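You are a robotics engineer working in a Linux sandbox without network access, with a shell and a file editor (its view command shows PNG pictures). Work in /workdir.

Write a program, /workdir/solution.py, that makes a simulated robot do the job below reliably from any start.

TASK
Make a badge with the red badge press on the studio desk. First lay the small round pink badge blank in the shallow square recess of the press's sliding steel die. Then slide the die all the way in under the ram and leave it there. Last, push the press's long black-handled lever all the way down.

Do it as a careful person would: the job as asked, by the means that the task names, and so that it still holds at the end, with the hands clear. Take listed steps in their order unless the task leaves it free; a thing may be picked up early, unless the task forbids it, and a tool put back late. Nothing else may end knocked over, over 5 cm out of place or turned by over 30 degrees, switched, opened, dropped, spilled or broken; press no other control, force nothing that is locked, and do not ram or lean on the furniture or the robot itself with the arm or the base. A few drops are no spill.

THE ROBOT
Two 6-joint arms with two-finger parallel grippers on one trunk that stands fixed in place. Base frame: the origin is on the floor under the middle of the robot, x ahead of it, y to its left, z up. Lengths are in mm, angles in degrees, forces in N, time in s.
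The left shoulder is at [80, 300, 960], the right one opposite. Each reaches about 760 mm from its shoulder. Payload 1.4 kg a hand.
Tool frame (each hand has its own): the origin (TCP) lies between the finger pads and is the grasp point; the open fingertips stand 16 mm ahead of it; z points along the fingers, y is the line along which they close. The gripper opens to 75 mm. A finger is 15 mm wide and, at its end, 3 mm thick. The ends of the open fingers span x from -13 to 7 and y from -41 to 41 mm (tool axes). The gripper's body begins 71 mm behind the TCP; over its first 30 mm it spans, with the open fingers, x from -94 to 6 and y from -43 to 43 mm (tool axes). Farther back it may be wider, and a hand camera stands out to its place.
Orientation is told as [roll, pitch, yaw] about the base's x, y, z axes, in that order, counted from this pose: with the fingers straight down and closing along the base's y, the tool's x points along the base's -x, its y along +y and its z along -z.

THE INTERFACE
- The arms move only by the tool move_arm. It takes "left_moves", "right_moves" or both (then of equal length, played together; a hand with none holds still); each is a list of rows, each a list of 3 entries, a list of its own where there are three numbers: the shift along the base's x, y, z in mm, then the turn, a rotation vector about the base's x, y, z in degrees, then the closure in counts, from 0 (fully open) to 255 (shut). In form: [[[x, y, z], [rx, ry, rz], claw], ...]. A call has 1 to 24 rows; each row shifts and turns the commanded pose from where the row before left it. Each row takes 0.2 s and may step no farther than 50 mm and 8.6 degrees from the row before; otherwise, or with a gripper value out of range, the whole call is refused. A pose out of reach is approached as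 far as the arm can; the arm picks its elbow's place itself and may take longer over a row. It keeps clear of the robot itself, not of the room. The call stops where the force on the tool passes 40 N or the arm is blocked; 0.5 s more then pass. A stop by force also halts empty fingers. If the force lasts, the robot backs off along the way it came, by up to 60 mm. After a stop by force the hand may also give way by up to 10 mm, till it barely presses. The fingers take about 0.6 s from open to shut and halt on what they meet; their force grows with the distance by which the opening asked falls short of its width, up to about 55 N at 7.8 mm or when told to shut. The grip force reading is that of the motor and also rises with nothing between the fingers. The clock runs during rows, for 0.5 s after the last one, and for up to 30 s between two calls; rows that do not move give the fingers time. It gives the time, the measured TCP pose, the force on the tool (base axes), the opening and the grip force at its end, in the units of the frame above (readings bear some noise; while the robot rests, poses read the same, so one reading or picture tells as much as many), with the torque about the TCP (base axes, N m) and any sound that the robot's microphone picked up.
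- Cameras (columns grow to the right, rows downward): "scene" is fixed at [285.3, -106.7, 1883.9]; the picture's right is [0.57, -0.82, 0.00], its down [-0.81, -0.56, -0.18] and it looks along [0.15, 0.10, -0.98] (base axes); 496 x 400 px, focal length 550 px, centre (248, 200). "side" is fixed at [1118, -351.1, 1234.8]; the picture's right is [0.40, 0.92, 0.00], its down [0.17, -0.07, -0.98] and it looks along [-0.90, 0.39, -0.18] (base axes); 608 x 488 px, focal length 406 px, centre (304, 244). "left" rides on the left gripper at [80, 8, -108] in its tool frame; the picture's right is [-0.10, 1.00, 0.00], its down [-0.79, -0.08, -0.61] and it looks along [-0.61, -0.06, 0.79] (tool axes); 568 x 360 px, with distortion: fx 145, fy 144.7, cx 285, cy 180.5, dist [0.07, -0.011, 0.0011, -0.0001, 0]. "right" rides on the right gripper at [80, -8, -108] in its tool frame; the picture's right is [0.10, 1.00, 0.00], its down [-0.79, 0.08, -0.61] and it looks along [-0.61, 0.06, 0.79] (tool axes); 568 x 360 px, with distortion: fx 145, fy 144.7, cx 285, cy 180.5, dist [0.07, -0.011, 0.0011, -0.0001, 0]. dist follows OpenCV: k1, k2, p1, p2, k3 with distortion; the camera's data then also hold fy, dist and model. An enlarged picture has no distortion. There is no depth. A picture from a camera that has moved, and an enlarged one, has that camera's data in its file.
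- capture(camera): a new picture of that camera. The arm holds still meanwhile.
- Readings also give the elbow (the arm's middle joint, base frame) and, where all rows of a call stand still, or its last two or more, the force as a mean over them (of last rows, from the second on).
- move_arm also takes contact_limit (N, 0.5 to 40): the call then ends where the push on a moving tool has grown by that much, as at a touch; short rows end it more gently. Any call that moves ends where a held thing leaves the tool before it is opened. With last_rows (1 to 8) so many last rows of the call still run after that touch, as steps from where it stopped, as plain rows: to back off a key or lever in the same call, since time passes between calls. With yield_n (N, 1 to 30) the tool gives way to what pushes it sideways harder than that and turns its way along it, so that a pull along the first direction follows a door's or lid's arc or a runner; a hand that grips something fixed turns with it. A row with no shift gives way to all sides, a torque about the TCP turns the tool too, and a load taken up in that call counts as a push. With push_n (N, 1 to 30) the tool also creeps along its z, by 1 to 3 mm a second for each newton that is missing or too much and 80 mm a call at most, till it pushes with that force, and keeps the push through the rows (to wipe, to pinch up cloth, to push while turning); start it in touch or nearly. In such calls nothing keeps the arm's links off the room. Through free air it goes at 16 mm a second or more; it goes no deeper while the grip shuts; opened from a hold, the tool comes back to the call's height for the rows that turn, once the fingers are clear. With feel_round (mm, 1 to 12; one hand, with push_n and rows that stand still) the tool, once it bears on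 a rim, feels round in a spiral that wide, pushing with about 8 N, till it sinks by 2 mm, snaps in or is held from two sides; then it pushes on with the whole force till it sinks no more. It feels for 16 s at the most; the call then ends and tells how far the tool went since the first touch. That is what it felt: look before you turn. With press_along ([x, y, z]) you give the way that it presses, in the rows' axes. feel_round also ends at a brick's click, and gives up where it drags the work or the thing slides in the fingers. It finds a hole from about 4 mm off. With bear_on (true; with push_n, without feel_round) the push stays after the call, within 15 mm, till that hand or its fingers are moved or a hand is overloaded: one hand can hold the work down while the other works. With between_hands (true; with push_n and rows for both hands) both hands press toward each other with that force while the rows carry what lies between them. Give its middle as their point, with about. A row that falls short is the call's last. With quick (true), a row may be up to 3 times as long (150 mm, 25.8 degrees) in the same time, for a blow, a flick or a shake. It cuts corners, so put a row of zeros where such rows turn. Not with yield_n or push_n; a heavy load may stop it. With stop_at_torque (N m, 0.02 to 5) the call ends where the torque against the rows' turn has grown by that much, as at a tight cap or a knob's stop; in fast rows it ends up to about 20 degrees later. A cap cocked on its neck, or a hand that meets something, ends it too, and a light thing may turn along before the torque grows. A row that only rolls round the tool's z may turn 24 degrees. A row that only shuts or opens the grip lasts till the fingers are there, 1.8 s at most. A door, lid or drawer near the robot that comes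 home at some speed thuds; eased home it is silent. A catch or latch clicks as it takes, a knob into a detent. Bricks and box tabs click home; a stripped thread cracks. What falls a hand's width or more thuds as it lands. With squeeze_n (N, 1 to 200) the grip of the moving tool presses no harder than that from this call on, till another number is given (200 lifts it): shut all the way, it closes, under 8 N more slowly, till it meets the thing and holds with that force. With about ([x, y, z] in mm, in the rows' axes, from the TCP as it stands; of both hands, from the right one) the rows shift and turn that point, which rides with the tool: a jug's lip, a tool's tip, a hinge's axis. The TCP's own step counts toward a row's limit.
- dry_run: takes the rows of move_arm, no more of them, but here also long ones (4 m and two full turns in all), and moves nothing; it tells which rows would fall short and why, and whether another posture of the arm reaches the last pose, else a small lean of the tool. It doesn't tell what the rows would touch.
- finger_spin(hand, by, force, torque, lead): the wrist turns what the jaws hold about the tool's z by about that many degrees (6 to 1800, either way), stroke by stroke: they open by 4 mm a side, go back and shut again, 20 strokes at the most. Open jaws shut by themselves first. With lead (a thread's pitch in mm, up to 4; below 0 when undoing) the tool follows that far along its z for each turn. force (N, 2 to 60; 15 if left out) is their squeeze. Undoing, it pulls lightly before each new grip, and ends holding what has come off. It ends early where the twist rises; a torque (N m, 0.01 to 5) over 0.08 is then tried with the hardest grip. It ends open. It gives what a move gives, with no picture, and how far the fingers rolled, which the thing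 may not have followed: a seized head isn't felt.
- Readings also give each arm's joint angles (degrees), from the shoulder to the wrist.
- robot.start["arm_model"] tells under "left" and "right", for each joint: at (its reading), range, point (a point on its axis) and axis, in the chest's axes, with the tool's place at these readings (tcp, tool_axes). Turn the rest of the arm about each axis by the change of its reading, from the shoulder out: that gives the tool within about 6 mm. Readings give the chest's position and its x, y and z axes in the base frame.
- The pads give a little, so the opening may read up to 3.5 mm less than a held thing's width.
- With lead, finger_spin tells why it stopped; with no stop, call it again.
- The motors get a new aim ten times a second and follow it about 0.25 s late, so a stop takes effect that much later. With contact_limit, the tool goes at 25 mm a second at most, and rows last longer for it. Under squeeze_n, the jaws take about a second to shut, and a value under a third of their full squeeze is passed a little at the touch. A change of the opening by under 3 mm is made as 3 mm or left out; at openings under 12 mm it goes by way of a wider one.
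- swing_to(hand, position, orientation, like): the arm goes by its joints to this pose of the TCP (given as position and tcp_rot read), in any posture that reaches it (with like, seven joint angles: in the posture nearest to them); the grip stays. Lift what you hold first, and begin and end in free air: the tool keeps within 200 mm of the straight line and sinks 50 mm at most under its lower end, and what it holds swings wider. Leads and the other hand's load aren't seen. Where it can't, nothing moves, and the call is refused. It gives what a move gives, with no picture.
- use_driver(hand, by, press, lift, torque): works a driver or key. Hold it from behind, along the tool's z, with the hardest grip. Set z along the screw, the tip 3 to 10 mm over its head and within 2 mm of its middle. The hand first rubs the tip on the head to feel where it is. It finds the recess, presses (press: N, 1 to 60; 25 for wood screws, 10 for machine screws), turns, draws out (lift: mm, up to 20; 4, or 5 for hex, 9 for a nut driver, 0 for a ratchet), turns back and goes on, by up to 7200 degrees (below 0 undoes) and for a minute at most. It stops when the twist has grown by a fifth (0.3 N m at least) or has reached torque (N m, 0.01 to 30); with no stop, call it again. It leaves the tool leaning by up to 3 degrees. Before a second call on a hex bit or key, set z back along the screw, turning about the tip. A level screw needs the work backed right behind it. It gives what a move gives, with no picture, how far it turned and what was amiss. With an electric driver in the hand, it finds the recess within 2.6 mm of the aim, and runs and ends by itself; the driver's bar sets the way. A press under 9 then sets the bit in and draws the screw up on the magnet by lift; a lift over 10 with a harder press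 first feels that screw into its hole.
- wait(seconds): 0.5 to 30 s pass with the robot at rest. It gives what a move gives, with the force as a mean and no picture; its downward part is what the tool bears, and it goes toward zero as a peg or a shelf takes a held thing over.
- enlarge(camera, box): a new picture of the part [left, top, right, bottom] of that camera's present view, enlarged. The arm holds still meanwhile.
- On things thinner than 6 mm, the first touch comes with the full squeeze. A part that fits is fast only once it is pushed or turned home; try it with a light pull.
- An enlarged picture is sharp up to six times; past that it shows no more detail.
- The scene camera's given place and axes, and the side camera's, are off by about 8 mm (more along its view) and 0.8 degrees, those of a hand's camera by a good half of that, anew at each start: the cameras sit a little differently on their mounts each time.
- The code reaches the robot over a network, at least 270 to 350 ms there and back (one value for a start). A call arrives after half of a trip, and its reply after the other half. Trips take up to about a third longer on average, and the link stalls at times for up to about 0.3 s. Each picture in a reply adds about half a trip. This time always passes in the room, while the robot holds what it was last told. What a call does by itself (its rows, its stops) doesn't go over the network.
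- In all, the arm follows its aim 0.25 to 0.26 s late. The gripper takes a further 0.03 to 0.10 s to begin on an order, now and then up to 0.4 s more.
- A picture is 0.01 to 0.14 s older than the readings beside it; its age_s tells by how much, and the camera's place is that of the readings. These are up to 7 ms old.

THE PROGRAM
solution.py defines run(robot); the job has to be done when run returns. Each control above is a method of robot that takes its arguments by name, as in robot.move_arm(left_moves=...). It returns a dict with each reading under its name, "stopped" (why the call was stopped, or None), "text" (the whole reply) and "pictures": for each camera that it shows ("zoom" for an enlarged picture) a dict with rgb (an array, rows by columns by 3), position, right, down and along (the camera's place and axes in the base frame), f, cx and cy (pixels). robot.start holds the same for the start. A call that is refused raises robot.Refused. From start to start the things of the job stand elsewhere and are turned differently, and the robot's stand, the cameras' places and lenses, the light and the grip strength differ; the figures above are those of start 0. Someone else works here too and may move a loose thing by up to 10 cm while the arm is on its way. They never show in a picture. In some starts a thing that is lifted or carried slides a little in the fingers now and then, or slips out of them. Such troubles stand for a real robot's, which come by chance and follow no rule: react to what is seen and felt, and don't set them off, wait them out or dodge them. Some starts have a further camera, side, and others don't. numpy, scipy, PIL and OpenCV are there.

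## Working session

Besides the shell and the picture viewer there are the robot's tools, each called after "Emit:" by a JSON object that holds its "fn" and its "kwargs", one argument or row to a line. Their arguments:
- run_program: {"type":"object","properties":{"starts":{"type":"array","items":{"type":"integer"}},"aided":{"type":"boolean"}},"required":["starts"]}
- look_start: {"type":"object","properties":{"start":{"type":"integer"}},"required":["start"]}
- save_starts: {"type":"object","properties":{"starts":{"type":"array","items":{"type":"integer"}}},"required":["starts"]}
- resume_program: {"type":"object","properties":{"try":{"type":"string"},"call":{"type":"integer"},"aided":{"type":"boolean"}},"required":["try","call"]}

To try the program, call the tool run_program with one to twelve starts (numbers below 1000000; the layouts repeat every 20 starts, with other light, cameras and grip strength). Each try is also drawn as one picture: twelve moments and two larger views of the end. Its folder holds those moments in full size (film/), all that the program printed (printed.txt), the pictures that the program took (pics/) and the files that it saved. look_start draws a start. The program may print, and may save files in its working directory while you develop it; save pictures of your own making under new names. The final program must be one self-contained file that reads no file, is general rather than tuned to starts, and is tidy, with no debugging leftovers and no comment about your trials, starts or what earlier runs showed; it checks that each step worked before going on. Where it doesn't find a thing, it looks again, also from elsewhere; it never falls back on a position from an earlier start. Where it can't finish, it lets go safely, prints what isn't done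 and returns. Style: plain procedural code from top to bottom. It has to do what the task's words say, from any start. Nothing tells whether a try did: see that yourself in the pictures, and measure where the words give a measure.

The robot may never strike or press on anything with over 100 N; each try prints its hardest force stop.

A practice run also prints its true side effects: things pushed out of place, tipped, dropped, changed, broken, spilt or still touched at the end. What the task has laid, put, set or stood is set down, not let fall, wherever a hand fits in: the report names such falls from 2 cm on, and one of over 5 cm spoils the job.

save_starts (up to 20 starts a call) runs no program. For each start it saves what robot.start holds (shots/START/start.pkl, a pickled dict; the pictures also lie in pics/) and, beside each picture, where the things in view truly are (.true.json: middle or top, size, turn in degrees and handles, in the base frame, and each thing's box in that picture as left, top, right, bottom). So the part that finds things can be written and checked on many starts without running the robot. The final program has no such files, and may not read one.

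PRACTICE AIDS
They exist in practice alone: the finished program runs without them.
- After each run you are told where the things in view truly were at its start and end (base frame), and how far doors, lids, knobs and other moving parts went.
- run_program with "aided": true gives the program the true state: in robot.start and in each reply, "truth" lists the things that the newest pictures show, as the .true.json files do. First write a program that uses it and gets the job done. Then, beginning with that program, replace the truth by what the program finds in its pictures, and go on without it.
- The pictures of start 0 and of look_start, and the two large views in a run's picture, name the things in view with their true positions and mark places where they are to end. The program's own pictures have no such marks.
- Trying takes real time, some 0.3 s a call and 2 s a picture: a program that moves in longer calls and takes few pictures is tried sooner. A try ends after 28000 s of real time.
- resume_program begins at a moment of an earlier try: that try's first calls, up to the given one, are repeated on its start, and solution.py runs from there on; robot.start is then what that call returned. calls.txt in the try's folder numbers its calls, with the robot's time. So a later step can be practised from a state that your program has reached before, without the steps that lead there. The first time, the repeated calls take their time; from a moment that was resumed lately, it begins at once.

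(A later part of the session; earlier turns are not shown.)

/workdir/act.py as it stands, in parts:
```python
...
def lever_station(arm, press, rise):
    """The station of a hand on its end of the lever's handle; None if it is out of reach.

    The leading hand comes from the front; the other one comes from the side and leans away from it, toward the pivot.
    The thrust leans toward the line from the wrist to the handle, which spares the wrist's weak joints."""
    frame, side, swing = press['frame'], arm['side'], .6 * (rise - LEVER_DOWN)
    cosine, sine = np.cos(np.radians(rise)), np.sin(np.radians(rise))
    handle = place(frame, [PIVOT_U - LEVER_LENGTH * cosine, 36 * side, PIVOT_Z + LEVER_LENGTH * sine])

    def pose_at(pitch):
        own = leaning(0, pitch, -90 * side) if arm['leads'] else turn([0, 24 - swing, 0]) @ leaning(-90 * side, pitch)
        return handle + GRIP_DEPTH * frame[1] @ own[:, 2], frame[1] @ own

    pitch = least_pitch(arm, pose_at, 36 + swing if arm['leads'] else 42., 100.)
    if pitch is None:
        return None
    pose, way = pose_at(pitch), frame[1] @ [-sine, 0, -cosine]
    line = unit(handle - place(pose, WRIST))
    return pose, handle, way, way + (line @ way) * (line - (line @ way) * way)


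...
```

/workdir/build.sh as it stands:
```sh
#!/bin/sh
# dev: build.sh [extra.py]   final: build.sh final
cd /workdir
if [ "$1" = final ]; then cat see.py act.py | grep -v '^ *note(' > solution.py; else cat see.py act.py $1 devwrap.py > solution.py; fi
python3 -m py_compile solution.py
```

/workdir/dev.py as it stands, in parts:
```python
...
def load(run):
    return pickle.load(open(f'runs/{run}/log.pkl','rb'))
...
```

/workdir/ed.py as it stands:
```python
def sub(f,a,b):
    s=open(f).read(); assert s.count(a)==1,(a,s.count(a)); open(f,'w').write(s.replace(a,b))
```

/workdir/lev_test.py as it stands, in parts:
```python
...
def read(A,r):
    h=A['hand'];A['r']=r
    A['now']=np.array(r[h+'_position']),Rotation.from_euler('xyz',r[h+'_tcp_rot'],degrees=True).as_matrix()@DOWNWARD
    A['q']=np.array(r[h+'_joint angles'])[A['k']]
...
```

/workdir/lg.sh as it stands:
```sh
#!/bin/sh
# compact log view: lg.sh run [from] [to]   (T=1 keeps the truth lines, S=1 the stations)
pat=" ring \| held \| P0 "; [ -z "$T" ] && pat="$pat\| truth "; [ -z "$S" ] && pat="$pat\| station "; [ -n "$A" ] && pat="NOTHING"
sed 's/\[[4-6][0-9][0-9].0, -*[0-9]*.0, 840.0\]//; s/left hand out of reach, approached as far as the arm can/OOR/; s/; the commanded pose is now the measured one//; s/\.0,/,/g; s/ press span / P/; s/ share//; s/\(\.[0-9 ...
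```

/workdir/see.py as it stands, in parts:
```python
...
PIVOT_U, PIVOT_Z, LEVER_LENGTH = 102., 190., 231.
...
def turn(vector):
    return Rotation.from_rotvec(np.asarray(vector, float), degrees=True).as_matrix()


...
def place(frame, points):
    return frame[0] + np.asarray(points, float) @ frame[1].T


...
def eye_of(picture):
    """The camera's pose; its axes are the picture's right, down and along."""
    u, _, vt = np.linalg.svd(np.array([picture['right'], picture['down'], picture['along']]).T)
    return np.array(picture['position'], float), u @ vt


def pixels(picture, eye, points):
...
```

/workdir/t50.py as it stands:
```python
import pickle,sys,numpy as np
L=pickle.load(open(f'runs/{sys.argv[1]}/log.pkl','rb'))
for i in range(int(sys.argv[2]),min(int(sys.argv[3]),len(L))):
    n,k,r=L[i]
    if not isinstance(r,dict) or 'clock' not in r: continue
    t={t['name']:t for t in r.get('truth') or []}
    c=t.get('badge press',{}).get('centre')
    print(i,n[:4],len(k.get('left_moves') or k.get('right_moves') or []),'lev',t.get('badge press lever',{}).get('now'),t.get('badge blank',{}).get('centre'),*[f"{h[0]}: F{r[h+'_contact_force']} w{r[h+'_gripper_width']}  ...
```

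```bash
cd /workdir && ./lg.sh 061_start401 66 112 | cut -c1-150; python3 t50.py 061_start401 72 90 | sed 's/\[548.0, -124.0, 784.0\]//' | cut -c1-170; T=1 ./lg.sh 061_start406 20 150 | grep -v ' P[0-9]' | cut -c1-120
```

```text
#68 travel [-117.9 11.1 132.1] miss [0.3 0.6 -0.5] elbow 82.10
#71 handle was [481.7 -100.3 1120.8]
#73 handle now [480.1 -94.5 1117.3] skew [1.5 1.0 -3.2]
#77 grip right [-22.0 -24.7 370.7] 30.4 elbow 54.90
#77 handle was [532.4 -49.2 1120.8]
#79 handle now [538.7 -50.5 1113.5] skew [-0.3 3.3 -0.3]
#82 grip left [-18.2 36.5 376.9] 21.8 elbow 68.00
#86 down None False
#87 back [2.3 -1.5 -3.2]
#89 back [-4.2 -2.5 -21.1]
#91 handle was [481.7 -100.3 1120.8]
#93 handle now [481.3 -96.4 1117.3] skew [1.6 1.1 -3.4]
#96 grip right [-27.6 -30.6 366.5] 22.7 elbow 56.00
#96 handle was [532.4 -49.2 1120.8]
#98 handle now [538.8 -48.4 1113.8] skew [-0.2 3.2 -0.0]
#101 grip left [-20.0 37.1 377.9] 22.1 elbow 69.30
#112 bear 9.1 6.2 7.9 [-10.2 5.4 -9.0] [2.4 -6.1 -1.5] [20.7, 19.6]
72 move 8 lev -0.0 [549.0, -124.0, 784.0] l: F[2.8, -2.6, 0.4] w70.6 g0.0 z953.1 r: F[-6.1, -3.1, -2.7] w70.0 g0.1 z976.4 
74 move 6 lev -0.0 [549.0, -124.0, 784.0] l: F[2.4, -2.2, 0.4] w70.6 g0.0 z953.0 r: F[-6.3, -1.4, -8.7] w70.0 g0.0 z1163.5 
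75 move 7 lev -0.0 [549.0, -124.0, 784.0] l: F[2.3, -2.6, -0.3] w70.6 g0.1 z953.0 r: F[-8.6, -3.6, -7.1] w70.0 g0.1 z1111.0 
76 move 1 lev -0.0 [549.0, -124.0, 784.0] l: F[2.6, -2.2, 0.6] w70.6 g0.1 z953.0 r: F[0.7, -0.5, 1.6] w70.0 g0.1 z1106.8 
77 move 1 lev -0.0 [549.0, -124.0, 784.0] l: F[2.7, -2.2, 0.1] w70.6 g0.1 z952.8 r: F[-3.0, -1.3, 0.4] w30.4 g24.9 z1108.9 
78 move 16 lev -0.0 [549.0, -124.0, 784.0] l: F[4.6, -0.8, 1.7] w70.6 g0.0 z1075.0 r: F[0.6, 0.4, 3.0] w30.2 g23.7 z1109.1 
80 move 3 lev -0.0 [549.0, -124.0, 784.0] l: F[-7.8, 3.1, -4.5] w70.6 g0.0 z1141.9 r: F[0.3, 1.3, 2.5] w30.2 g22.6 z1109.1 
81 move 6 lev -0.0 [549.0, -124.0, 784.0] l: F[-8.1, 4.6, -3.2] w70.6 g0.1 z1110.8 r: F[1.0, 1.1, 2.2] w30.2 g22.5 z1109.1 
82 move 1 lev -0.0 [549.0, -124.0, 784.0] l: F[-6.0, 3.0, -0.8] w21.8 g21.4 z1111.2 r: F[1.1, 0.2, 1.7] w30.2 g21.9 z1109.1 
83 move 3 lev 1.7 [549.0, -124.0, 784.0] l: F[11.7, -7.0, 5.3] w21.8 g21.7 z1106.9 r: F[5.5, -1.2, 7.2] w30.8 g25.6 z1104.5 
84 move 3 lev 7.0 [549.0, -124.0, 784.0] l: F[6.2, -4.5, 4.6] w22.0 g22.4 z1091.9 r: F[0.4, -1.9, 7.3] w33.7 g26.4 z1092.0 
85 move 3 lev 16.4 [549.0, -124.0, 784.0] l: F[0.8, 0.3, 7.1] w21.6 g21.1 z1060.9 r: F[-4.1, -3.2, 7.1] w37.4 g26.6 z1070.3 
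86 move 2 lev 18.4 [549.0, -124.0, 784.0] l: F[0.5, -0.7, -0.2] w21.4 g20.2 z1056.2 r: F[-1.1, -0.6, 0.1] w20.9 g20.8 z1036.0 stopped in row 1 (right hand): the held 
87 move 14 lev 1.4 [549.0, -124.0, 784.0] l: F[-3.9, 2.5, -0.2] w20.7 g23.1 z1105.5 r: F[-9.8, -7.1, -14.2] w21.2 g22.7 z1087.4 
88 move 1 lev 0.4 [549.0, -124.0, 784.0] l: F[-2.2, 1.8, -1.6] w69.7 g0.2 z1106.8 r: F[-3.0, -4.3, -8.9] w21.1 g22.7 z1089.4 
89 move 9 lev 0.2 [549.0, -124.0, 784.0] l: F[5.0, -3.8, 1.0] w69.7 g0.0 z1066.4 r: F[-2.3, -3.0, -8.5] w21.1 g22.6 z1090.0 
#21 travel [-136.8 124.5 45.3] miss [0.6 -3.3 6.9] elbow 46.10
#25 tips True False
#30 travel [-137.4 159.2 45.2] miss [3.2 -0.8 8.8] elbow 46.50
#34 tips True True
#34 lens [1.4 -0.9 2.1 -0.3] res [0.8 0.1 -0.8 0.0 -0.2 -0.0 0.3 -0.0]
#34 turn 0.0 pitch 42.0 margin 8.0 room 64.2 79.43
#38 travel [-211.4 168.6 61.5] miss [-1.2 -1.3 -0.8] elbow 95.70
#41 blank afar left [511.1 67.2 754.1] 1.00
#41 turn 0.0 pitch 42.0 margin 8.0 room 73.0 100.00
#45 travel [-252.2 114.6 61.5] miss [-1.3 1.0 -3.9] elbow 113.40
#46 seat [-151.4 120.6 -38.0] tilt 0.89
#46 turn 0.0 pitch 42.0 margin 8.0 room 71.5 100.00
#46 turn 0.0 pitch 42.0 margin 8.0 room 71.5 100.00
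#49 grasp error [5.7 -3.2 8.5] slope -1.0 trail [0.0 0.0 0.0] elbow 109.00
#51 grasp error [-1.8 -2.9 -0.0] slope -0.2 trail [2.7 1.2 0.1] elbow 110.40
#53 grasp error [-1.7 2.4 -0.6] slope 0.0 trail [3.1 -1.1 0.8] elbow 110.50
#54   truth 74.9 [509, 77, 747.0] 0 0.0 -0.0 
#54 closed 37.40
#55   truth 76.1 [504, 80, 749.0] 2 0.0 -0.0 
#56   truth 77.4 [510, 78, 763.0] 0 0.0 -0.0 
#58   truth 80.4 [620, -12, 813.0] 2 0.0 -0.0 
#59   truth 81.5 [612, -9, 799.0] 0 0.0 -0.0 
#60   truth 84.3 [529, -108, 790.0] 3 0.0 -0.0 
#62 place error [-10.1 -2.3] gap 2.5 slope -1.6 elbow 49.70
#63   truth 88.6 [537, -122, 801.0] 1 0.0 -0.0 
#65 place error [5.9 -6.1] gap 14.1 slope 0.8 elbow 49.20
#66   truth 92.8 [539, -113, 791.0] 1 0.0 -0.0 
#68 place error [0.9 1.2] gap 3.3 slope 0.0 elbow 48.90
#69   truth 97.0 [540, -111, 792.0] 1 0.0 -0.0 
#71 place error [0.4 3.0] gap 4.2 slope 0.2 elbow 48.50
#72   truth 101.3 [537, -114, 792.0] 1 0.0 -0.0 
#74 place error [0.4 -0.6] gap 4.5 slope 0.1 elbow 48.90
#75   truth 105.5 [535, -114, 788.0] 1 0.0 -0.0 
#77 place error [-0.8 -2.1] gap 0.2 slope 0.1 elbow 49.30
#78   truth 109.9 [538, -115, 791.0] 0 0.0 -0.0 
#80 place error [2.1 -0.6] gap 3.3 slope 0.2 elbow 48.70
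#81   truth 114.2 [537, -114, 791.0] 1 0.0 -0.0 
#83 place error [-0.4 -0.7] gap 3.8 slope 0.0 elbow 49.10
#84   truth 118.5 [539, -112, 791.0] 1 0.0 -0.0 
#86 place error [0.3 1.7] gap 3.2 slope 0.3 elbow 49.20
#87   truth 122.7 [538, -114, 792.0] 1 0.0 -0.0 
#89 place error [1.0 -0.2] gap 4.3 slope 0.3 elbow 49.10
#90   truth 126.9 [539, -112, 787.0] 1 0.0 -0.0 
#92 place error [0.4 2.1] gap -0.0 slope 0.0 elbow 47.90
#93   truth 131.1 [536, -113, 790.0] 1 0.0 -0.0 
#95 place error [-1.1 -0.6] gap 2.6 slope 0.2 elbow 49.40
#96   truth 135.3 [535, -114, 788.0] 1 0.0 -0.0 
#98 place error [-0.6 -2.1] gap 0.6 slope 0.1 elbow 49.60
#99   truth 139.6 [538, -111, 789.0] 1 0.0 -0.0 
#101 place error [-1.1 1.9] gap 1.8 slope 0.1 elbow 49.80
#102   truth 143.8 [538, -114, 793.0] 1 0.0 -0.0 
#104 place error [1.2 0.2] gap 5.5 slope 0.3 elbow 48.90
#105   truth 148.1 [539, -115, 793.0] 0 0.0 -0.0 
#107 place error [2.2 0.0] gap 5.6 slope 0.5 elbow 48.90
#108   truth 152.5 [537, -113, 788.0] 1 -0.0 -0.0 
#110 place error [-1.0 0.0] gap 0.3 slope 0.2 elbow 49.40
#111   truth 156.8 [537, -113, 790.0] 1 -0.0 -0.0 
#113 place error [-0.7 -0.4] gap 2.8 slope 0.4 elbow 49.90
#114   truth 159.2 [536, -113, 786.0] 4 0.0 -0.0 
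#118 seat [-1.1 -0.4 2.2] tilt 4.31
#118 turn -23.3 pitch 42.0 margin 8.0 room 5.2 100.00
#118 turn -23.3 pitch 42.0 margin 8.0 room 5.2 100.00
#121 grasp error [5.0 0.6 24.8] slope 0.5 trail [0.0 0.0 0.0] elbow 50.30
#123 grasp error [1.7 0.2 0.6] slope -0.0 trail [-0.7 1.7 -0.1] elbow 50.60
#124   truth 173.8 [539, -113, 785.0] 3 0.3 -0.0 
#124 closed 36.80
#125   truth 175.3 [538, -112, 785.0] 3 0.3 -0.0 
#126   truth 176.6 [533, -109, 793.0] 3 0.2 -0.0 
#127   truth 177.8 [538, -112, 803.0] 4 0.2 -0.0 
#129   truth 179.4 [540, -113, 806.0] 4 0.2 -0.0 
#130   truth 180.8 [531, -107, 796.0] 4 0.2 -0.0 
#132 place error [-8.8 0.1] gap 11.1 slope -0.4 elbow 53.00
#133   truth 185.1 [541, -119, 811.0] 6 0.2 -0.0 
#135 place error [6.0 -1.7] gap 25.9 slope 1.4 elbow 52.20
#136   truth 189.4 [538, -114, 787.0] 5 0.2 -0.0 
#138 place error [0.4 -0.1] gap 1.8 slope -0.0 elbow 51.60
#139   truth 192.8 [538, -114, 784.0] 0 0.2 -0.0 
#143 seat [0.5 -0.1 0.7] tilt 0.13
#146 travel [-140.7 -0.0 94.9] miss [-1.0 0.1 3.0] elbow 97.70
#150   truth 206.5 [538, -114, 784.0] 0 0.1 -0.0 
#150 knob 15.4 [-131.2 1.4 47.4]
```

```bash
cd /workdir && python3 - <<'E'
import json,glob
f=glob.glob('shots/2/**/*scene*.true.json',recursive=True)[0]
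d=json.load(open(f))
for t in (d if isinstance(d,list) else d.get('things',d)):
    if 'lever' in str(t): print(t)
E
sed -n '/^def hand_hulls/,/^def /p;/^def press_parts/,/^def /p' see.py; ls runs/061_start401/film runs/061_start401/pics | tail -32
```

```text
{'name': 'badge press lever', 'centre': [439.0, 300.0, 1084.0], 'handles': [[410.0, 300.0, 1125.0]], 'moves': 'turns', 'axis': [0.0, -1.0, 0.0], 'pivot': [542.0, 300.0, 935.0], 'now': -0.0, 'shut_open': [0.0, 55.0], 'box': [140, 220, 195, 262]}
def press_parts(slide):
    """Boxes (low corner, high corner, rounding, colour, outline points per edge) and upright posts."""
    die = DIE_U + slide
    boxes = [((-140, -75, 0), (140, 75, 16), 4, RED, (90, 50, 6)),
             ((-130.1, 36.4, 16), (70.5, 44.15, 24), 1, STEEL, (70, 3, 2)),
             ((-130.1, -44.15, 16), (70.5, -36.4, 24), 1, STEEL, (70, 3, 2)),
             ((die - 33.65, -33.65, 16), (die + 33.65, 33.65, DIE_TOP), 2, STEEL, (30, 30, 8)),
             ((die - 62.05, -11.7, 28), (die - 33.65, 11.7, 38), 1.5, BLACK, (10, 8, 2)),
             ((81, -21.7, 16), (125, 21.7, 190), 4, RED, (8, 8, 30)),
             ((15.3, -21.9, 115.6), (85, 21.9, 150), 4, RED, (12, 8, 8))]
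    posts = [(KNOB_U + slide, 7.8, 38, KNOB_TOP, BLACK), (35, 24, 60, 80, STEEL), (35, 8, 80, 180, STEEL)]
    return boxes, posts


def first_hit(parts, origin, rays, skip=-1):
def hand_hulls(width):
    """Corners, in tool axes, of convex shapes that hold the two fingers and the gripper's body."""
    sections = ((17, -6, 6, 0, 3.5), (-20, -30, 7, -1, 11), (-71, -94, 7, -3, 26))
    fingers = [np.array([[x, side * (width / 2 + y), z] for z, *spans in sections for x in spans[:2] for y in spans[2:]])
               for side in (-1, 1)]
    return fingers + [np.array([[x, y, z] for x in (-94, 8) for y in (-50, 50) for z in (-71, -105)])]


def cover(picture, eye, shapes, margin):
036_zoom.json
036_zoom.png
041_zoom.json
041_zoom.png
042_zoom.json
042_zoom.png
045_zoom.json
045_zoom.png
046_zoom.json
046_zoom.png
048_zoom.json
048_zoom.png
049_zoom.json
049_zoom.png
052_zoom.json
052_zoom.png
053_zoom.json
053_zoom.png
058_zoom.json
058_zoom.png
059_zoom.json
059_zoom.png
084_zoom.json
084_zoom.png
089_zoom.json
089_zoom.png
097_zoom.json
097_zoom.png
115_zoom.json
115_zoom.png
121_zoom.json
121_zoom.png
```

```bash
cd /workdir && cat > t52.py <<'E'
import pickle,numpy as np,cv2,sys
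exec(open('see.py').read())
tiles=[]
for run,cam in (('061_start422','scene'),('061_start401','scene'),('061_start411','scene'),('061_start405','scene')):
    L=pickle.load(open(f'runs/{run}/log.pkl','rb')); r=L[0][2]
    t={t['name']:t for t in r['truth']}
    c=np.array(t['badge press']['centre']); c[2]=745
    yaw=t['badge press']['yaw']+90
    fr=(c,turn([0,0,yaw]))
    p=r['pictures'][cam]; eye=eye_of(p)
    h=[PIVOT_U-LEVER_LENGTH*np.cos(np.radians(55)),0,PIVOT_Z+LEVER_LENGTH*np.sin(np.radians(55))]
    us,vs=np.meshgrid(np.arange(-80,80,.5),np.arange(-80,80,.5))
    pts=place(fr,np.stack([h[0]+us,vs,0*us+h[2]],-1))
    px=pixels(p,eye,pts).astype(np.float32)
    im=cv2.remap(p['rgb'],px[...,0],px[...,1],cv2.INTER_CUBIC)
    im=(255*(im/255.)**.6).astype(np.uint8)
    for v in range(-80,81,20): cv2.line(im,(0,int(160+2*v)),(12,int(160+2*v)),(0,255,0),1)
    for u in range(-80,81,20): cv2.line(im,(int(160+2*u),0),(int(160+2*u),12),(0,255,0),1)
    tiles.append(im)
cv2.imwrite('my_handle.png',np.hstack(tiles)[...,::-1])
E
python3 t52.py
```

```text
(no output)
```

View /workdir/my_handle.png

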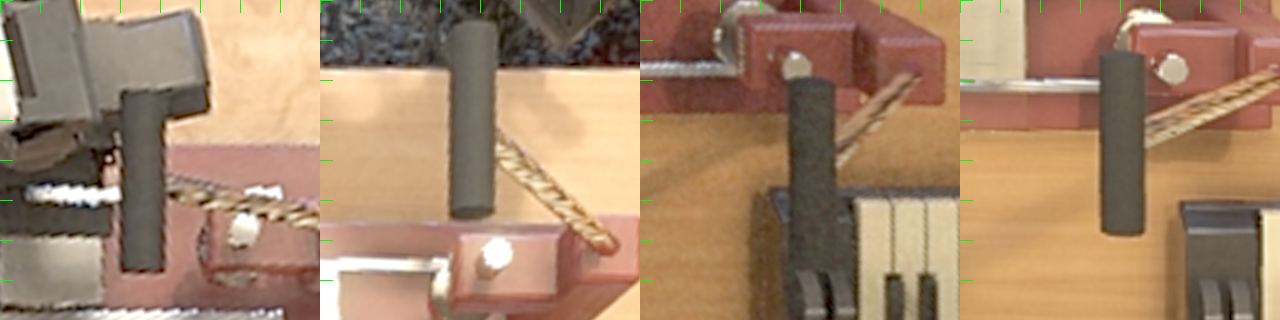

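```bash
cd /workdir && cat > e4.py <<'E'
from ed import sub
sub('act.py', '''    handle = place(frame, [PIVOT_U - LEVER_LENGTH * cosine, 36 * side, PIVOT_Z + LEVER_LENGTH * sine])
''', '''    off_stem = side * (36 if arm['leads'] else 43)
    handle = place(frame, [PIVOT_U - LEVER_LENGTH * cosine, off_stem, PIVOT_Z + LEVER_LENGTH * sine])
''')
E
python3 e4.py && ./build.sh final && wc -l solution.py && awk 'length>125{print FILENAME": "FNR": "length}' solution.py; python3 -m pyflakes solution.py 2>&1 | head; sed -n 130,490p solution.py
```

```text
1329 solution.py
solution.py: 300: 128
solution.py: 593: 126
solution.py: 1263: 127
python3.13: No module named pyflakes
    points = np.stack([x, y, np.full(x.shape, height)], -1)
    px = pixels(picture, eye, points)
    return sample(image, px) * (inside(picture, px, 0) & (unit(points - eye[0]) @ eye[1][:, 2] > .35))


# ---------------------------------------------------------------- seeing the press

def press_parts(slide):
    """Boxes (low corner, high corner, rounding, colour, outline points per edge) and upright posts."""
    die = DIE_U + slide
    boxes = [((-140, -75, 0), (140, 75, 16), 4, RED, (90, 50, 6)),
             ((-130.1, 36.4, 16), (70.5, 44.15, 24), 1, STEEL, (70, 3, 2)),
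             ((-130.1, -44.15, 16), (70.5, -36.4, 24), 1, STEEL, (70, 3, 2)),
             ((die - 33.65, -33.65, 16), (die + 33.65, 33.65, DIE_TOP), 2, STEEL, (30, 30, 8)),
             ((die - 62.05, -11.7, 28), (die - 33.65, 11.7, 38), 1.5, BLACK, (10, 8, 2)),
             ((81, -21.7, 16), (125, 21.7, 190), 4, RED, (8, 8, 30)),
             ((15.3, -21.9, 115.6), (85, 21.9, 150), 4, RED, (12, 8, 8))]
    posts = [(KNOB_U + slide, 7.8, 38, KNOB_TOP, BLACK), (35, 24, 60, 80, STEEL), (35, 8, 80, 180, STEEL)]
    return boxes, posts


def first_hit(parts, origin, rays, skip=-1):
    """Distance to, and colour of, the first part that each ray meets."""
    rays = np.where(np.abs(rays) < 1e-9, 1e-9, rays)
    far = np.where(rays[:, 2] < 0, -origin[2] / rays[:, 2], 1e6)
    colour = np.where(rays[:, 2] < 0, WOOD, NOTHING)
    spans = []
    for low, high, _, kind, _ in parts[0]:
        a, b = (low - origin) / rays, (high - origin) / rays
        spans.append((np.minimum(a, b).max(1), np.maximum(a, b).min(1), kind))
    for u, radius, bottom, top, kind in parts[1]:
        offset, square = origin[:2] - [u, 0], (rays[:, :2] ** 2).sum(1)
        middle = -rays[:, :2] @ offset / square
        half = np.sqrt(np.maximum(middle ** 2 - (offset @ offset - radius ** 2) / square, 0))
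        a, b = (bottom - origin[2]) / rays[:, 2], (top - origin[2]) / rays[:, 2]
        spans.append((np.maximum(middle - half, np.minimum(a, b)), np.minimum(middle + half, np.maximum(a, b)), kind))
    for number, (near, back, kind) in enumerate(spans):
        hit = (near < back) & (near > 0) & (near < far) & (skip != number)
        far, colour = np.where(hit, near, far), np.where(hit, kind, colour)
    return far, colour


def outline(parts, origin):
    """Points on the parts' outlines as seen from origin, with outward normals, part numbers and colours."""
    pieces = []

    def add(points, normals, number, kind, keep):
        pieces.append((points[keep], normals[keep], np.full(keep.sum(), number), np.full(keep.sum(), kind)))

    for number, (low, high, rounding, kind, counts) in enumerate(parts[0]):
        ends = {-1: np.array(low) + rounding, 1: np.array(high) - rounding}
        for axis, a, b in ((0, 1, 2), (1, 0, 2), (2, 0, 1)):
            for side_a, side_b in ((-1, -1), (-1, 1), (1, -1), (1, 1)):
                if kind == STEEL and (axis == 2 or side_b < 0 or origin[2] < high[2]):
                    continue
                points = np.linspace(ends[-1], ends[1], 2 * counts[axis] + 1)[1::2]
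                points[:, a], points[:, b] = ends[side_a][a], ends[side_b][b]
                normals = unit(np.cross(np.eye(3)[axis], points - origin))
                normals *= np.sign(normals[:, a] * side_a + normals[:, b] * side_b)[:, None]
                keep = (normals[:, a] * side_a >= 0) & (normals[:, b] * side_b >= 0)
                add(points + rounding * normals, normals, number, kind, keep)
    u, radius, bottom, top, kind = parts[1][0]
    towards = (origin - [u, 0, 0]) * [1, 1, 0]
    sine = min(radius / length(towards), 1)
    for side in (-1, 1):
        normal = unit(towards) * sine + side * np.cross(UP, unit(towards)) * np.sqrt(1 - sine ** 2)
        points = np.linspace([u, 0, bottom + 3], [u, 0, top - 3], 10) + radius * normal
        add(points, np.tile(normal, (10, 1)), len(parts[0]), kind, np.ones(10, bool))
    radial = circle(0, UP, 1., np.linspace(0, 2 * np.pi, 24, endpoint=False))
    points = [u, 0, top - 1] + (radius - 1) * radial
    normals = unit(np.cross(np.cross(UP, radial), points - origin))
    normals *= np.sign((normals * (radial + UP)).sum(1))[:, None]
    add(points + normals, normals, len(parts[0]), kind, ((normals * radial).sum(1) >= 0) & (normals[:, 2] >= 0))
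    return [np.concatenate(column) for column in zip(*pieces)]


def visible_edges(picture, eye, parts):
    """The outline points in view, their normals, what changes outward (1 redder, -1 less red, 2 brighter) and
    which of them slide with the die."""
    points, normals, numbers, kinds = outline(parts, eye[0])
    px = pixels(picture, eye, points)
    keep = inside(picture, px, 4) & (unit(points - eye[0]) @ eye[1][:, 2] > .3)
    if 'hidden' in picture:
        keep &= sample(picture['hidden'], px) < .5
    behind = []
    for offset in (-1.5, 0, 1.5, 3):
        far, colour = first_hit(parts, eye[0], unit(points + offset * normals - eye[0]), numbers)
        keep &= far > length(points - eye[0]) - 2
        behind.append(colour)
    back = behind[2]
    change = np.select([(kinds != RED) & (back == RED), (kinds == RED) & (back == WOOD),
                        (kinds == BLACK) & ((back == STEEL) | (back == WOOD))], [1, -1, 2])
    keep &= (behind[1] == back) & (behind[3] == back) & (change != 0)
    return points[keep], normals[keep], change[keep], np.isin(numbers[keep], (3, 4, 7))


def trace_edges(picture, eye, points, normals, change, reach):
    """Where the picture shows each edge within reach pixels, the direction across it, and whether it does."""
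    red, light = channels(picture)
    if reach > 6:
        red = 120 * red / (light + 25)
    px = pixels(picture, eye, points)
    along = unit(pixels(picture, eye, points + .2 * np.cross(normals, unit(points - eye[0]))) - px)
    across = along[:, ::-1] * [1, -1]
    across *= np.sign((across * (pixels(picture, eye, points + .2 * normals) - px)).sum(1))[:, None]
    steps = np.arange(-reach - 3, reach + 3.01, .5)
    grid = (px[:, None, None] + steps[:, None, None] * across[:, None, None]
            + np.arange(-2, 3)[:, None] * along[:, None, None])
    profile = np.where((change == 2)[:, None], sample(light, grid).mean(2),
                       sample(red, grid).mean(2) * np.sign(change)[:, None])
    taps = np.arange(-6, 7) * .5
    kernel = taps * np.exp(-taps ** 2 / 2.88)
    slope = cv2.filter2D(profile.astype(np.float32), -1, np.float32(kernel / (kernel @ taps))[None])[:, 6:-6]
    steps = steps[6:-6]
    best = np.argmax(slope * np.exp(-.5 * (steps / reach) ** 2), 1)
    peak = np.clip(best, 1, len(steps) - 2)
    a, b, c = (slope[np.arange(len(peak)), peak + k] for k in (-1, 0, 1))
    offset = steps[peak] + .5 * np.clip((a - c) / np.minimum(2 * (a - 2 * b + c), -1e-6), -1, 1)
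    return px + offset[:, None] * across, across, (best == peak) & (b > 2.5)


def aim_at_press(picture, eye, parts, span):
    """Turns the camera by up to span degrees so that the model lies best on the picture."""
    points, normals, change, _ = visible_edges(picture, eye, parts)
    points, normals, change = points[change != 2], normals[change != 2], change[change != 2]
    if len(points) < 20:
        return eye
    red, light = channels(picture)
    distance = np.median(length(points - eye[0]))
    image = cv2.GaussianBlur(red / (light + 25), (0, 0), max(1.5 * picture['f'] / distance, .7))
    pairs = np.stack([points + 3 * normals, points - 3 * normals], 1)
    angles = np.arange(-span, span + .01, np.degrees(2.5 / distance))
    best = (-1, eye)
    for spin in Rotation.from_rotvec([(a, b, c) for a in angles for b in angles for c in (-5, -2.5, 0, 2.5, 5)],
                                     degrees=True).as_matrix():
        px = pixels(picture, (eye[0], eye[1] @ spin), pairs)
        values = sample(image, px)
        score = (np.tanh(3 * (values[:, 0] - values[:, 1]) * change) * inside(picture, px).all(1)).mean()
        if score > best[0]:
            best = (score, (eye[0], eye[1] @ spin))
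    return best[1]


def fit_press(picture, camera, frame, slide, reaches, span=0, level=0.):
    """Fits the press's model to a picture. Returns its frame, the die's slide and the share of the edges that fit."""
    eye = local(frame, camera[0]), frame[1].T @ camera[1]
    if span:
        eye = aim_at_press(picture, eye, press_parts(slide), span)
    for reach in reaches:
        points, normals, change, sliding = visible_edges(picture, eye, press_parts(slide))
        if len(points) < 40:
            return frame, slide, 0.
        found, across, good = trace_edges(picture, eye, points, normals, change, reach)
        pivot = points.mean(0)

        def moved_eye(x):
            spin = turn(x[:3])
            return pivot + spin @ (eye[0] - pivot) + x[3:6], spin @ eye[1]

        def misses(x):
            trial = moved_eye(x)
            px = pixels(picture, trial, points + np.outer(sliding, [x[6] * (reach < 6), 0, 0]))
            slant = np.degrees(camera[1] @ trial[1].T @ UP)[:2]
            return np.r_[((px - found) * across).sum(1)[good], .3 * x, np.tile(slant * level, 20)]

        fit = least_squares(misses, np.zeros(7), loss='cauchy', f_scale=max(reach / 6, .5))
        eye, slide = moved_eye(fit.x), slide + fit.x[6]
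    fits = np.zeros(len(points), bool)
    fits[good] = np.abs(fit.fun[:good.sum()]) < 1
    rotation = camera[1] @ eye[1].T
    return (camera[0] - rotation @ eye[0], rotation), slide, min(fits.mean(), .2 + fits[sliding].sum() / max(sliding.sum(), 20))


def press_guesses(picture, palest):
    """Frames in which the red base, with the steel die on it, matches a picture from afar; the best come first."""
    red, light = channels(picture)
    image = np.clip((red / (light + 25) - palest) / palest, 0, 1)
    step, corner = 5., np.array([0., -900.])
    x, y = np.meshgrid(*[step * np.arange(-36, 37)] * 2)
    matches = []
    for height in np.arange(650., 851., 40.):
        top = top_view(picture, eye_of(picture), image, height + 20, corner, (220, 360), step)
        for yaw in range(-180, 180, 5):
            u, v, _ = np.tensordot(turn([0, 0, -yaw]), [x, y, 0 * x], 1)
            pattern = np.select([(abs(u - DIE_U) < 38) & (abs(v) < 44), (abs(u) < 140) & (abs(v) < 75),
                                 (abs(u) < 165) & (abs(v) < 100)], [-1.5, 1., -1.])
            scores = cv2.filter2D(top, -1, np.float32(pattern))
            row, column = np.unravel_index(scores.argmax(), scores.shape)
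            matches.append((scores.max(), np.r_[corner + step * np.array([column, row]), height], yaw))
    matches.sort(key=lambda match: -match[0])
    frames = []
    for _, origin, yaw in matches:
        rotation = turn([0, 0, yaw])
        if all(length(origin - other[0]) > 35 or rotation[:, 0] @ other[1][:, 0] < .9 for other in frames):
            frames.append((origin, rotation))
        if len(frames) == 8:
            break
    return frames


def press_from_afar(picture, palest):
    """The best fit of the press to a fixed camera's picture, in which its red is no paler than this."""
    fits = [fit_press(picture, eye_of(picture), guess, 0., (8, 5, 4, 3, 2), level=1.)
            for guess in press_guesses(picture, palest)]
    return max(fits, key=lambda fit: fit[2])


# ---------------------------------------------------------------- seeing the blank

def blank_guesses(picture, eye, height, count=3):
    """Places at this height where a pink patch of the blank's size shows; the best come first."""
    step, corner = 3., np.array([100., -750.])
    top = top_view(picture, eye, pinkness(picture['rgb']), height, corner, (270, 500), step)
    radius = np.hypot(*np.meshgrid(*[step * np.arange(-13, 14)] * 2))
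    disc, rim = radius < 17, (radius > 25) & (radius < 38)
    scores = cv2.filter2D(top, -1, np.float32(disc / disc.sum() - rim / rim.sum()))
    guesses = []
    while len(guesses) < count and scores.max() > .15:
        row, column = np.unravel_index(scores.argmax(), scores.shape)
        guesses.append(np.r_[corner + step * np.array([column, row]), height])
        cv2.circle(scores, (int(column), int(row)), 14, 0, -1)
    return guesses


def match_ring(picture, eye, centre, normal, slant):
    """Searches an enlarged picture for the blank's printed ring, at about this distance and within this slant."""
    distance = local(eye, centre)[2]
    size = RING_RADIUS * picture['f'] / distance
    kernel = cv2.getStructuringElement(cv2.MORPH_ELLIPSE, (int(size / 10) * 2 + 3,) * 2)
    rgb = cv2.GaussianBlur(picture['rgb'].astype(np.float32), (0, 0), .8)
    ground = cv2.morphologyEx(rgb, cv2.MORPH_CLOSE, kernel)
    dark = np.clip((ground - rgb)[..., 0] / (ground[..., 0] + 10) - .03, 0, .15) / .15 * pinkness(ground)
    shrink = min(24 / size, 1)
    dark = cv2.resize(cv2.dilate(dark, np.ones((int(1.5 / shrink),) * 2)), None, fx=shrink, fy=shrink,
                      interpolation=cv2.INTER_AREA)
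    dark = cv2.GaussianBlur(dark, (0, 0), .6)
    angles = np.linspace(0, 2 * np.pi, 90, endpoint=False)
    tilts = np.linspace(-slant, slant, min(int(slant / 2) + 1, 13))
    best = (-1,)
    for scale in (.85, .92, 1., 1.08, 1.17):
        for trial in [turn([a, b, 0]) @ normal for a in tilts for b in tilts]:
            ring = pixels(picture, eye, circle(centre, trial, RING_RADIUS * scale, angles))
            cells = np.clip(np.rint((ring - pixels(picture, eye, centre)) * shrink), -40, 40).astype(int) + 40
            pattern = np.zeros((81, 81), np.float32)
            np.add.at(pattern, (cells[:, 1], cells[:, 0]), 1 / len(angles))
            scores = cv2.filter2D(dark, -1, pattern, borderType=cv2.BORDER_CONSTANT)
            if scores.max() > best[0]:
                best = (scores.max(), np.unravel_index(scores.argmax(), scores.shape)[::-1], scale, trial)
    _, cell, scale, trial = best
    ray = ray_of(picture, eye, (np.array(cell) + .5) / shrink - .5)
    spin = Rotation.align_vectors([ray], [unit(centre - eye[0])])[0].as_matrix()
    return eye[0] + ray * length(centre - eye[0]) / scale, spin @ trial


def fit_ring(picture, eye, centre, normal, firm=.02):
    """Fits the printed ring. Returns the middle of the blank's top, its normal and the share in view that fits."""
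    red = picture['rgb'][..., 0].astype(np.float32)
    angles = np.linspace(0, 2 * np.pi, 120, endpoint=False)
    rows, first = np.arange(len(angles)), normal
    for reach in (2.5, 2., 1.5, 1.):
        radii = RING_RADIUS + np.arange(-reach - 1.5, reach + 1.51, .1)
        grid = pixels(picture, eye, circle(centre, normal, radii, angles)).transpose(1, 0, 2)
        profile = cv2.GaussianBlur(sample(red, grid), (0, 0), 3, sigmaY=.7)
        beside = np.minimum(profile[:, :-30], profile[:, 30:])
        depth = (beside - profile[:, 15:-15]) / (beside + 10)
        dip = np.argmax(depth, 1) + 15
        dip += np.argmin(profile[rows[:, None], dip[:, None] + np.arange(-4, 5)], 1) - 4
        a, b, c = (profile[rows, dip + k] for k in (-2, 0, 2))
        radius = radii[dip] + .2 * np.clip((a - c) / np.maximum(2 * (a - 2 * b + c), 1e-6), -1, 1)
        shown = inside(picture, grid).all(1)
        if 'hidden' in picture:
            shown &= sample(picture['hidden'], grid[rows, dip]) < .5
        good = shown & (depth.max(1) > .05)
        if good.sum() < 20:
            return centre, normal, 0.
        found = pixels(picture, eye, centre + radius[:, None] * circle(0, normal, 1., angles))[good]
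        along = unit(pixels(picture, eye, circle(centre, normal, RING_RADIUS, angles[good] + .01))
                     - pixels(picture, eye, circle(centre, normal, RING_RADIUS, angles[good])))

        def misses(x):
            trial = turn([x[3], x[4], 0]) @ normal
            gaps = pixels(picture, eye, circle(centre + x[:3], trial, RING_RADIUS, angles[good])) - found
            return np.r_[gaps[:, 0] * along[:, 1] - gaps[:, 1] * along[:, 0],
                         np.degrees(trial - first) * firm, x[:3] * .02]

        fit = least_squares(misses, np.zeros(5), loss='cauchy', f_scale=max(reach - .6, .4))
        centre, normal = centre + fit.x[:3], turn([fit.x[3], fit.x[4], 0]) @ normal
    return centre, normal, (np.abs(fit.fun[:-6]) < .8).sum() / max(shown.sum(), 70)


# ---------------------------------------------------------------- seeing the hand

def hand_hulls(width):
    """Corners, in tool axes, of convex shapes that hold the two fingers and the gripper's body."""
    sections = ((17, -6, 6, 0, 3.5), (-20, -30, 7, -1, 11), (-71, -94, 7, -3, 26))
    fingers = [np.array([[x, side * (width / 2 + y), z] for z, *spans in sections for x in spans[:2] for y in spans[2:]])
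               for side in (-1, 1)]
    return fingers + [np.array([[x, y, z] for x in (-94, 8) for y in (-50, 50) for z in (-71, -105)])]


def cover(picture, eye, shapes, margin):
    """Marks the pixels behind these convex shapes as hidden."""
    hidden = picture.setdefault('hidden', np.zeros(picture['rgb'].shape[:2], np.float32))
    for corners in shapes:
        hull = cv2.convexHull(np.clip(pixels(picture, eye, corners), -5000, 5000).astype(np.int32))
        cv2.fillConvexPoly(hidden, hull, 1)
        cv2.polylines(hidden, [hull], True, 1, 1 + 2 * margin)


def fingertips(width):
    return np.array([APEX + [0, side * (width / 2 + 1.3), 0] for side in (-1, 1)])


def find_tips(picture, backdrop, eye, tool, width):
    """The fingertips' pixels, told from a like picture with the fingers elsewhere; None where they don't stand out."""
    red, behind = (cv2.GaussianBlur(p['rgb'][..., 0].astype(np.float32), (0, 0), .8) for p in (picture, backdrop))
    behind = cv2.erode(behind, np.ones((9, 9)))
    expected = pixels(picture, eye, place(tool, fingertips(width)))
    across = unit(expected[1] - expected[0])
    scale = length(expected[1] - expected[0]) / (width + 2.6)
    ahead = across[::-1] * [1, -1]
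    ahead *= np.sign(ahead @ (expected.mean(0) - pixels(picture, eye, place(tool, [-10, 0, -10]))))
    px = np.stack(np.meshgrid(np.arange(red.shape[1]), np.arange(red.shape[0])), -1)
    found = []
    for guess in expected:
        forward, sideways = (px - guess) @ ahead / scale, (px - guess) @ across / scale
        window = (np.abs(sideways) < 16) & (forward > -20) & (forward < 16)
        core = window & (red < .55 * behind)
        if core.sum() < 100:
            return None
        dark = np.median(red[core])
        mask = window & (red < .6 * dark + .4 * behind) & (behind > 1.5 * dark)
        _, labels, stats, _ = cv2.connectedComponentsWithStats(np.uint8(mask))
        finger = labels == 1 + np.argmax(stats[1:, cv2.CC_STAT_AREA])
        end = forward[finger].max()
        middle = sideways[finger & (forward > end - 1.2)].mean()
        if behind[np.hypot(forward - end, sideways - middle) < 4].min() < 1.7 * dark:
            return None
        found.append(guess + scale * (end * ahead + middle * across))
    return np.array(found)


# ---------------------------------------------------------------- seeing what stands round the press

def clutter_in(picture, frame, shapes):
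    """Points (u, v) on the outlines of the dark, bulky things on the desk, leaving out these convex shapes."""
    camera = eye_of(picture)
    handle = place(frame, [[u, v, z] for u in (-50, -10) for v in (-60, 60) for z in (360, 400)])
    cover(picture, camera, shapes + [handle], 6)
    eye, step, corner = (local(frame, camera[0]), frame[1].T @ camera[1]), 3., np.array([-450., -450.])
    red, hidden = (top_view(picture, eye, image, 0., corner, (300, 300), step)
                   for image in (picture['rgb'][..., 0].astype(np.float32) + 1, picture['hidden']))
    dark = np.uint8((red > 0) & (red < .4 * np.percentile(red[red > 0], 80)) & (hidden < .5))
    dark = cv2.morphologyEx(dark, cv2.MORPH_OPEN, np.ones((3, 3)))
    outlines = [line[::2, 0] for line in cv2.findContours(dark, cv2.RETR_EXTERNAL, cv2.CHAIN_APPROX_NONE)[0]
                if cv2.contourArea(line) * step ** 2 > 2500]
    return corner + step * np.vstack(outlines + [np.zeros((0, 2))])


# ---------------------------------------------------------------- the arm
```

```bash
cd /workdir && awk 'length>120{print FNR": "$0}' solution.py; python3 - <<'E'
import ast,re
src=open('/workdir/solution.py').read(); t=ast.parse(src)
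names=[n.name for n in t.body if isinstance(n,ast.FunctionDef)]
for n in t.body:
    if isinstance(n,ast.Assign):
        names+=[x.id for x in ast.walk(n.targets[0]) if isinstance(x,ast.Name)]
print('unused',[n for n in names if len(re.findall(r'\b'+n+r'\b',src))<2])
for f in t.body:
    if isinstance(f,ast.FunctionDef):
        st={x.id for x in ast.walk(f) if isinstance(x,ast.Name) and isinstance(x.ctx,ast.Store)}|{a.arg for a in f.args.args}
        ld={x.id for x in ast.walk(f) if isinstance(x,ast.Name) and isinstance(x.ctx,ast.Load)}
        if st-ld-{'_'}: print(f.name,'never read',st-ld-{'_'})
print(set(re.findall(r"(?:arm|press|other|holder)\['([a-z ]+)'\]",src)))
E
```

```text
300:     return (camera[0] - rotation @ eye[0], rotation), slide, min(fits.mean(), .2 + fits[sliding].sum() / max(sliding.sum(), 20))
425:     fingers = [np.array([[x, side * (width / 2 + y), z] for z, *spans in sections for x in spans[:2] for y in spans[2:]])
593:     """Takes the arms' commands together through steps of poses, as they are read. Returns whether they went on to the end."""
603:         reply = robot.move_arm(**{arm['hand'] + '_moves': own[first:first + 24] for arm, own in zip(arms, rows)}, **options)
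625:     """The command changed by the least turn of the joints that shifts the fingertips and slopes the line between them."""
760:     """Finds the press and what stands round it with the fixed cameras, drawing the hands back if they are in the way."""
916:                for x, y, z in ((7, 4, 8), (-8, 4, 16), (7, 7, -5), (-25, 7, -5), (7, 15, -40), (7, 25, -75), (-94, 25, -75))]
982:     knob = [circle([KNOB_U + press['slide'], 0, z], UP, 10.5, np.arange(12) * np.pi / 6) for z in (DIE_TOP, KNOB_TOP + 1)]
1232:     """Measures the press with the arm's own camera and grips its end of the handle lightly. Returns its track, or None."""
1260:     held = [(tool_of(arm), place(tool_of(arm), [0, 0, -GRIP_DEPTH]), *station[2:]) for arm, station in zip(arms, stations)]
1263:         if push_toward(robot, arms, [moved_on(arm, station) for arm, station in zip(arms, held)], force, 10., rests=3) is None:
1275:     """Takes the held lever down, presses it on its stop and eases it up again. Returns whether it took the full push."""
unused []
{'skew', 'home', 'claw', 'leads', 'failed yaws', 'slide', 'aim', 'width', 'angles', 'axes', 'points', 'hand', 'joints', 'limits', 'lens', 'side', 'trail', 'frame', 'push', 'read', 'lens shift', 'other', 'surveyed', 'clutter', 'mount', 'posture'}
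```

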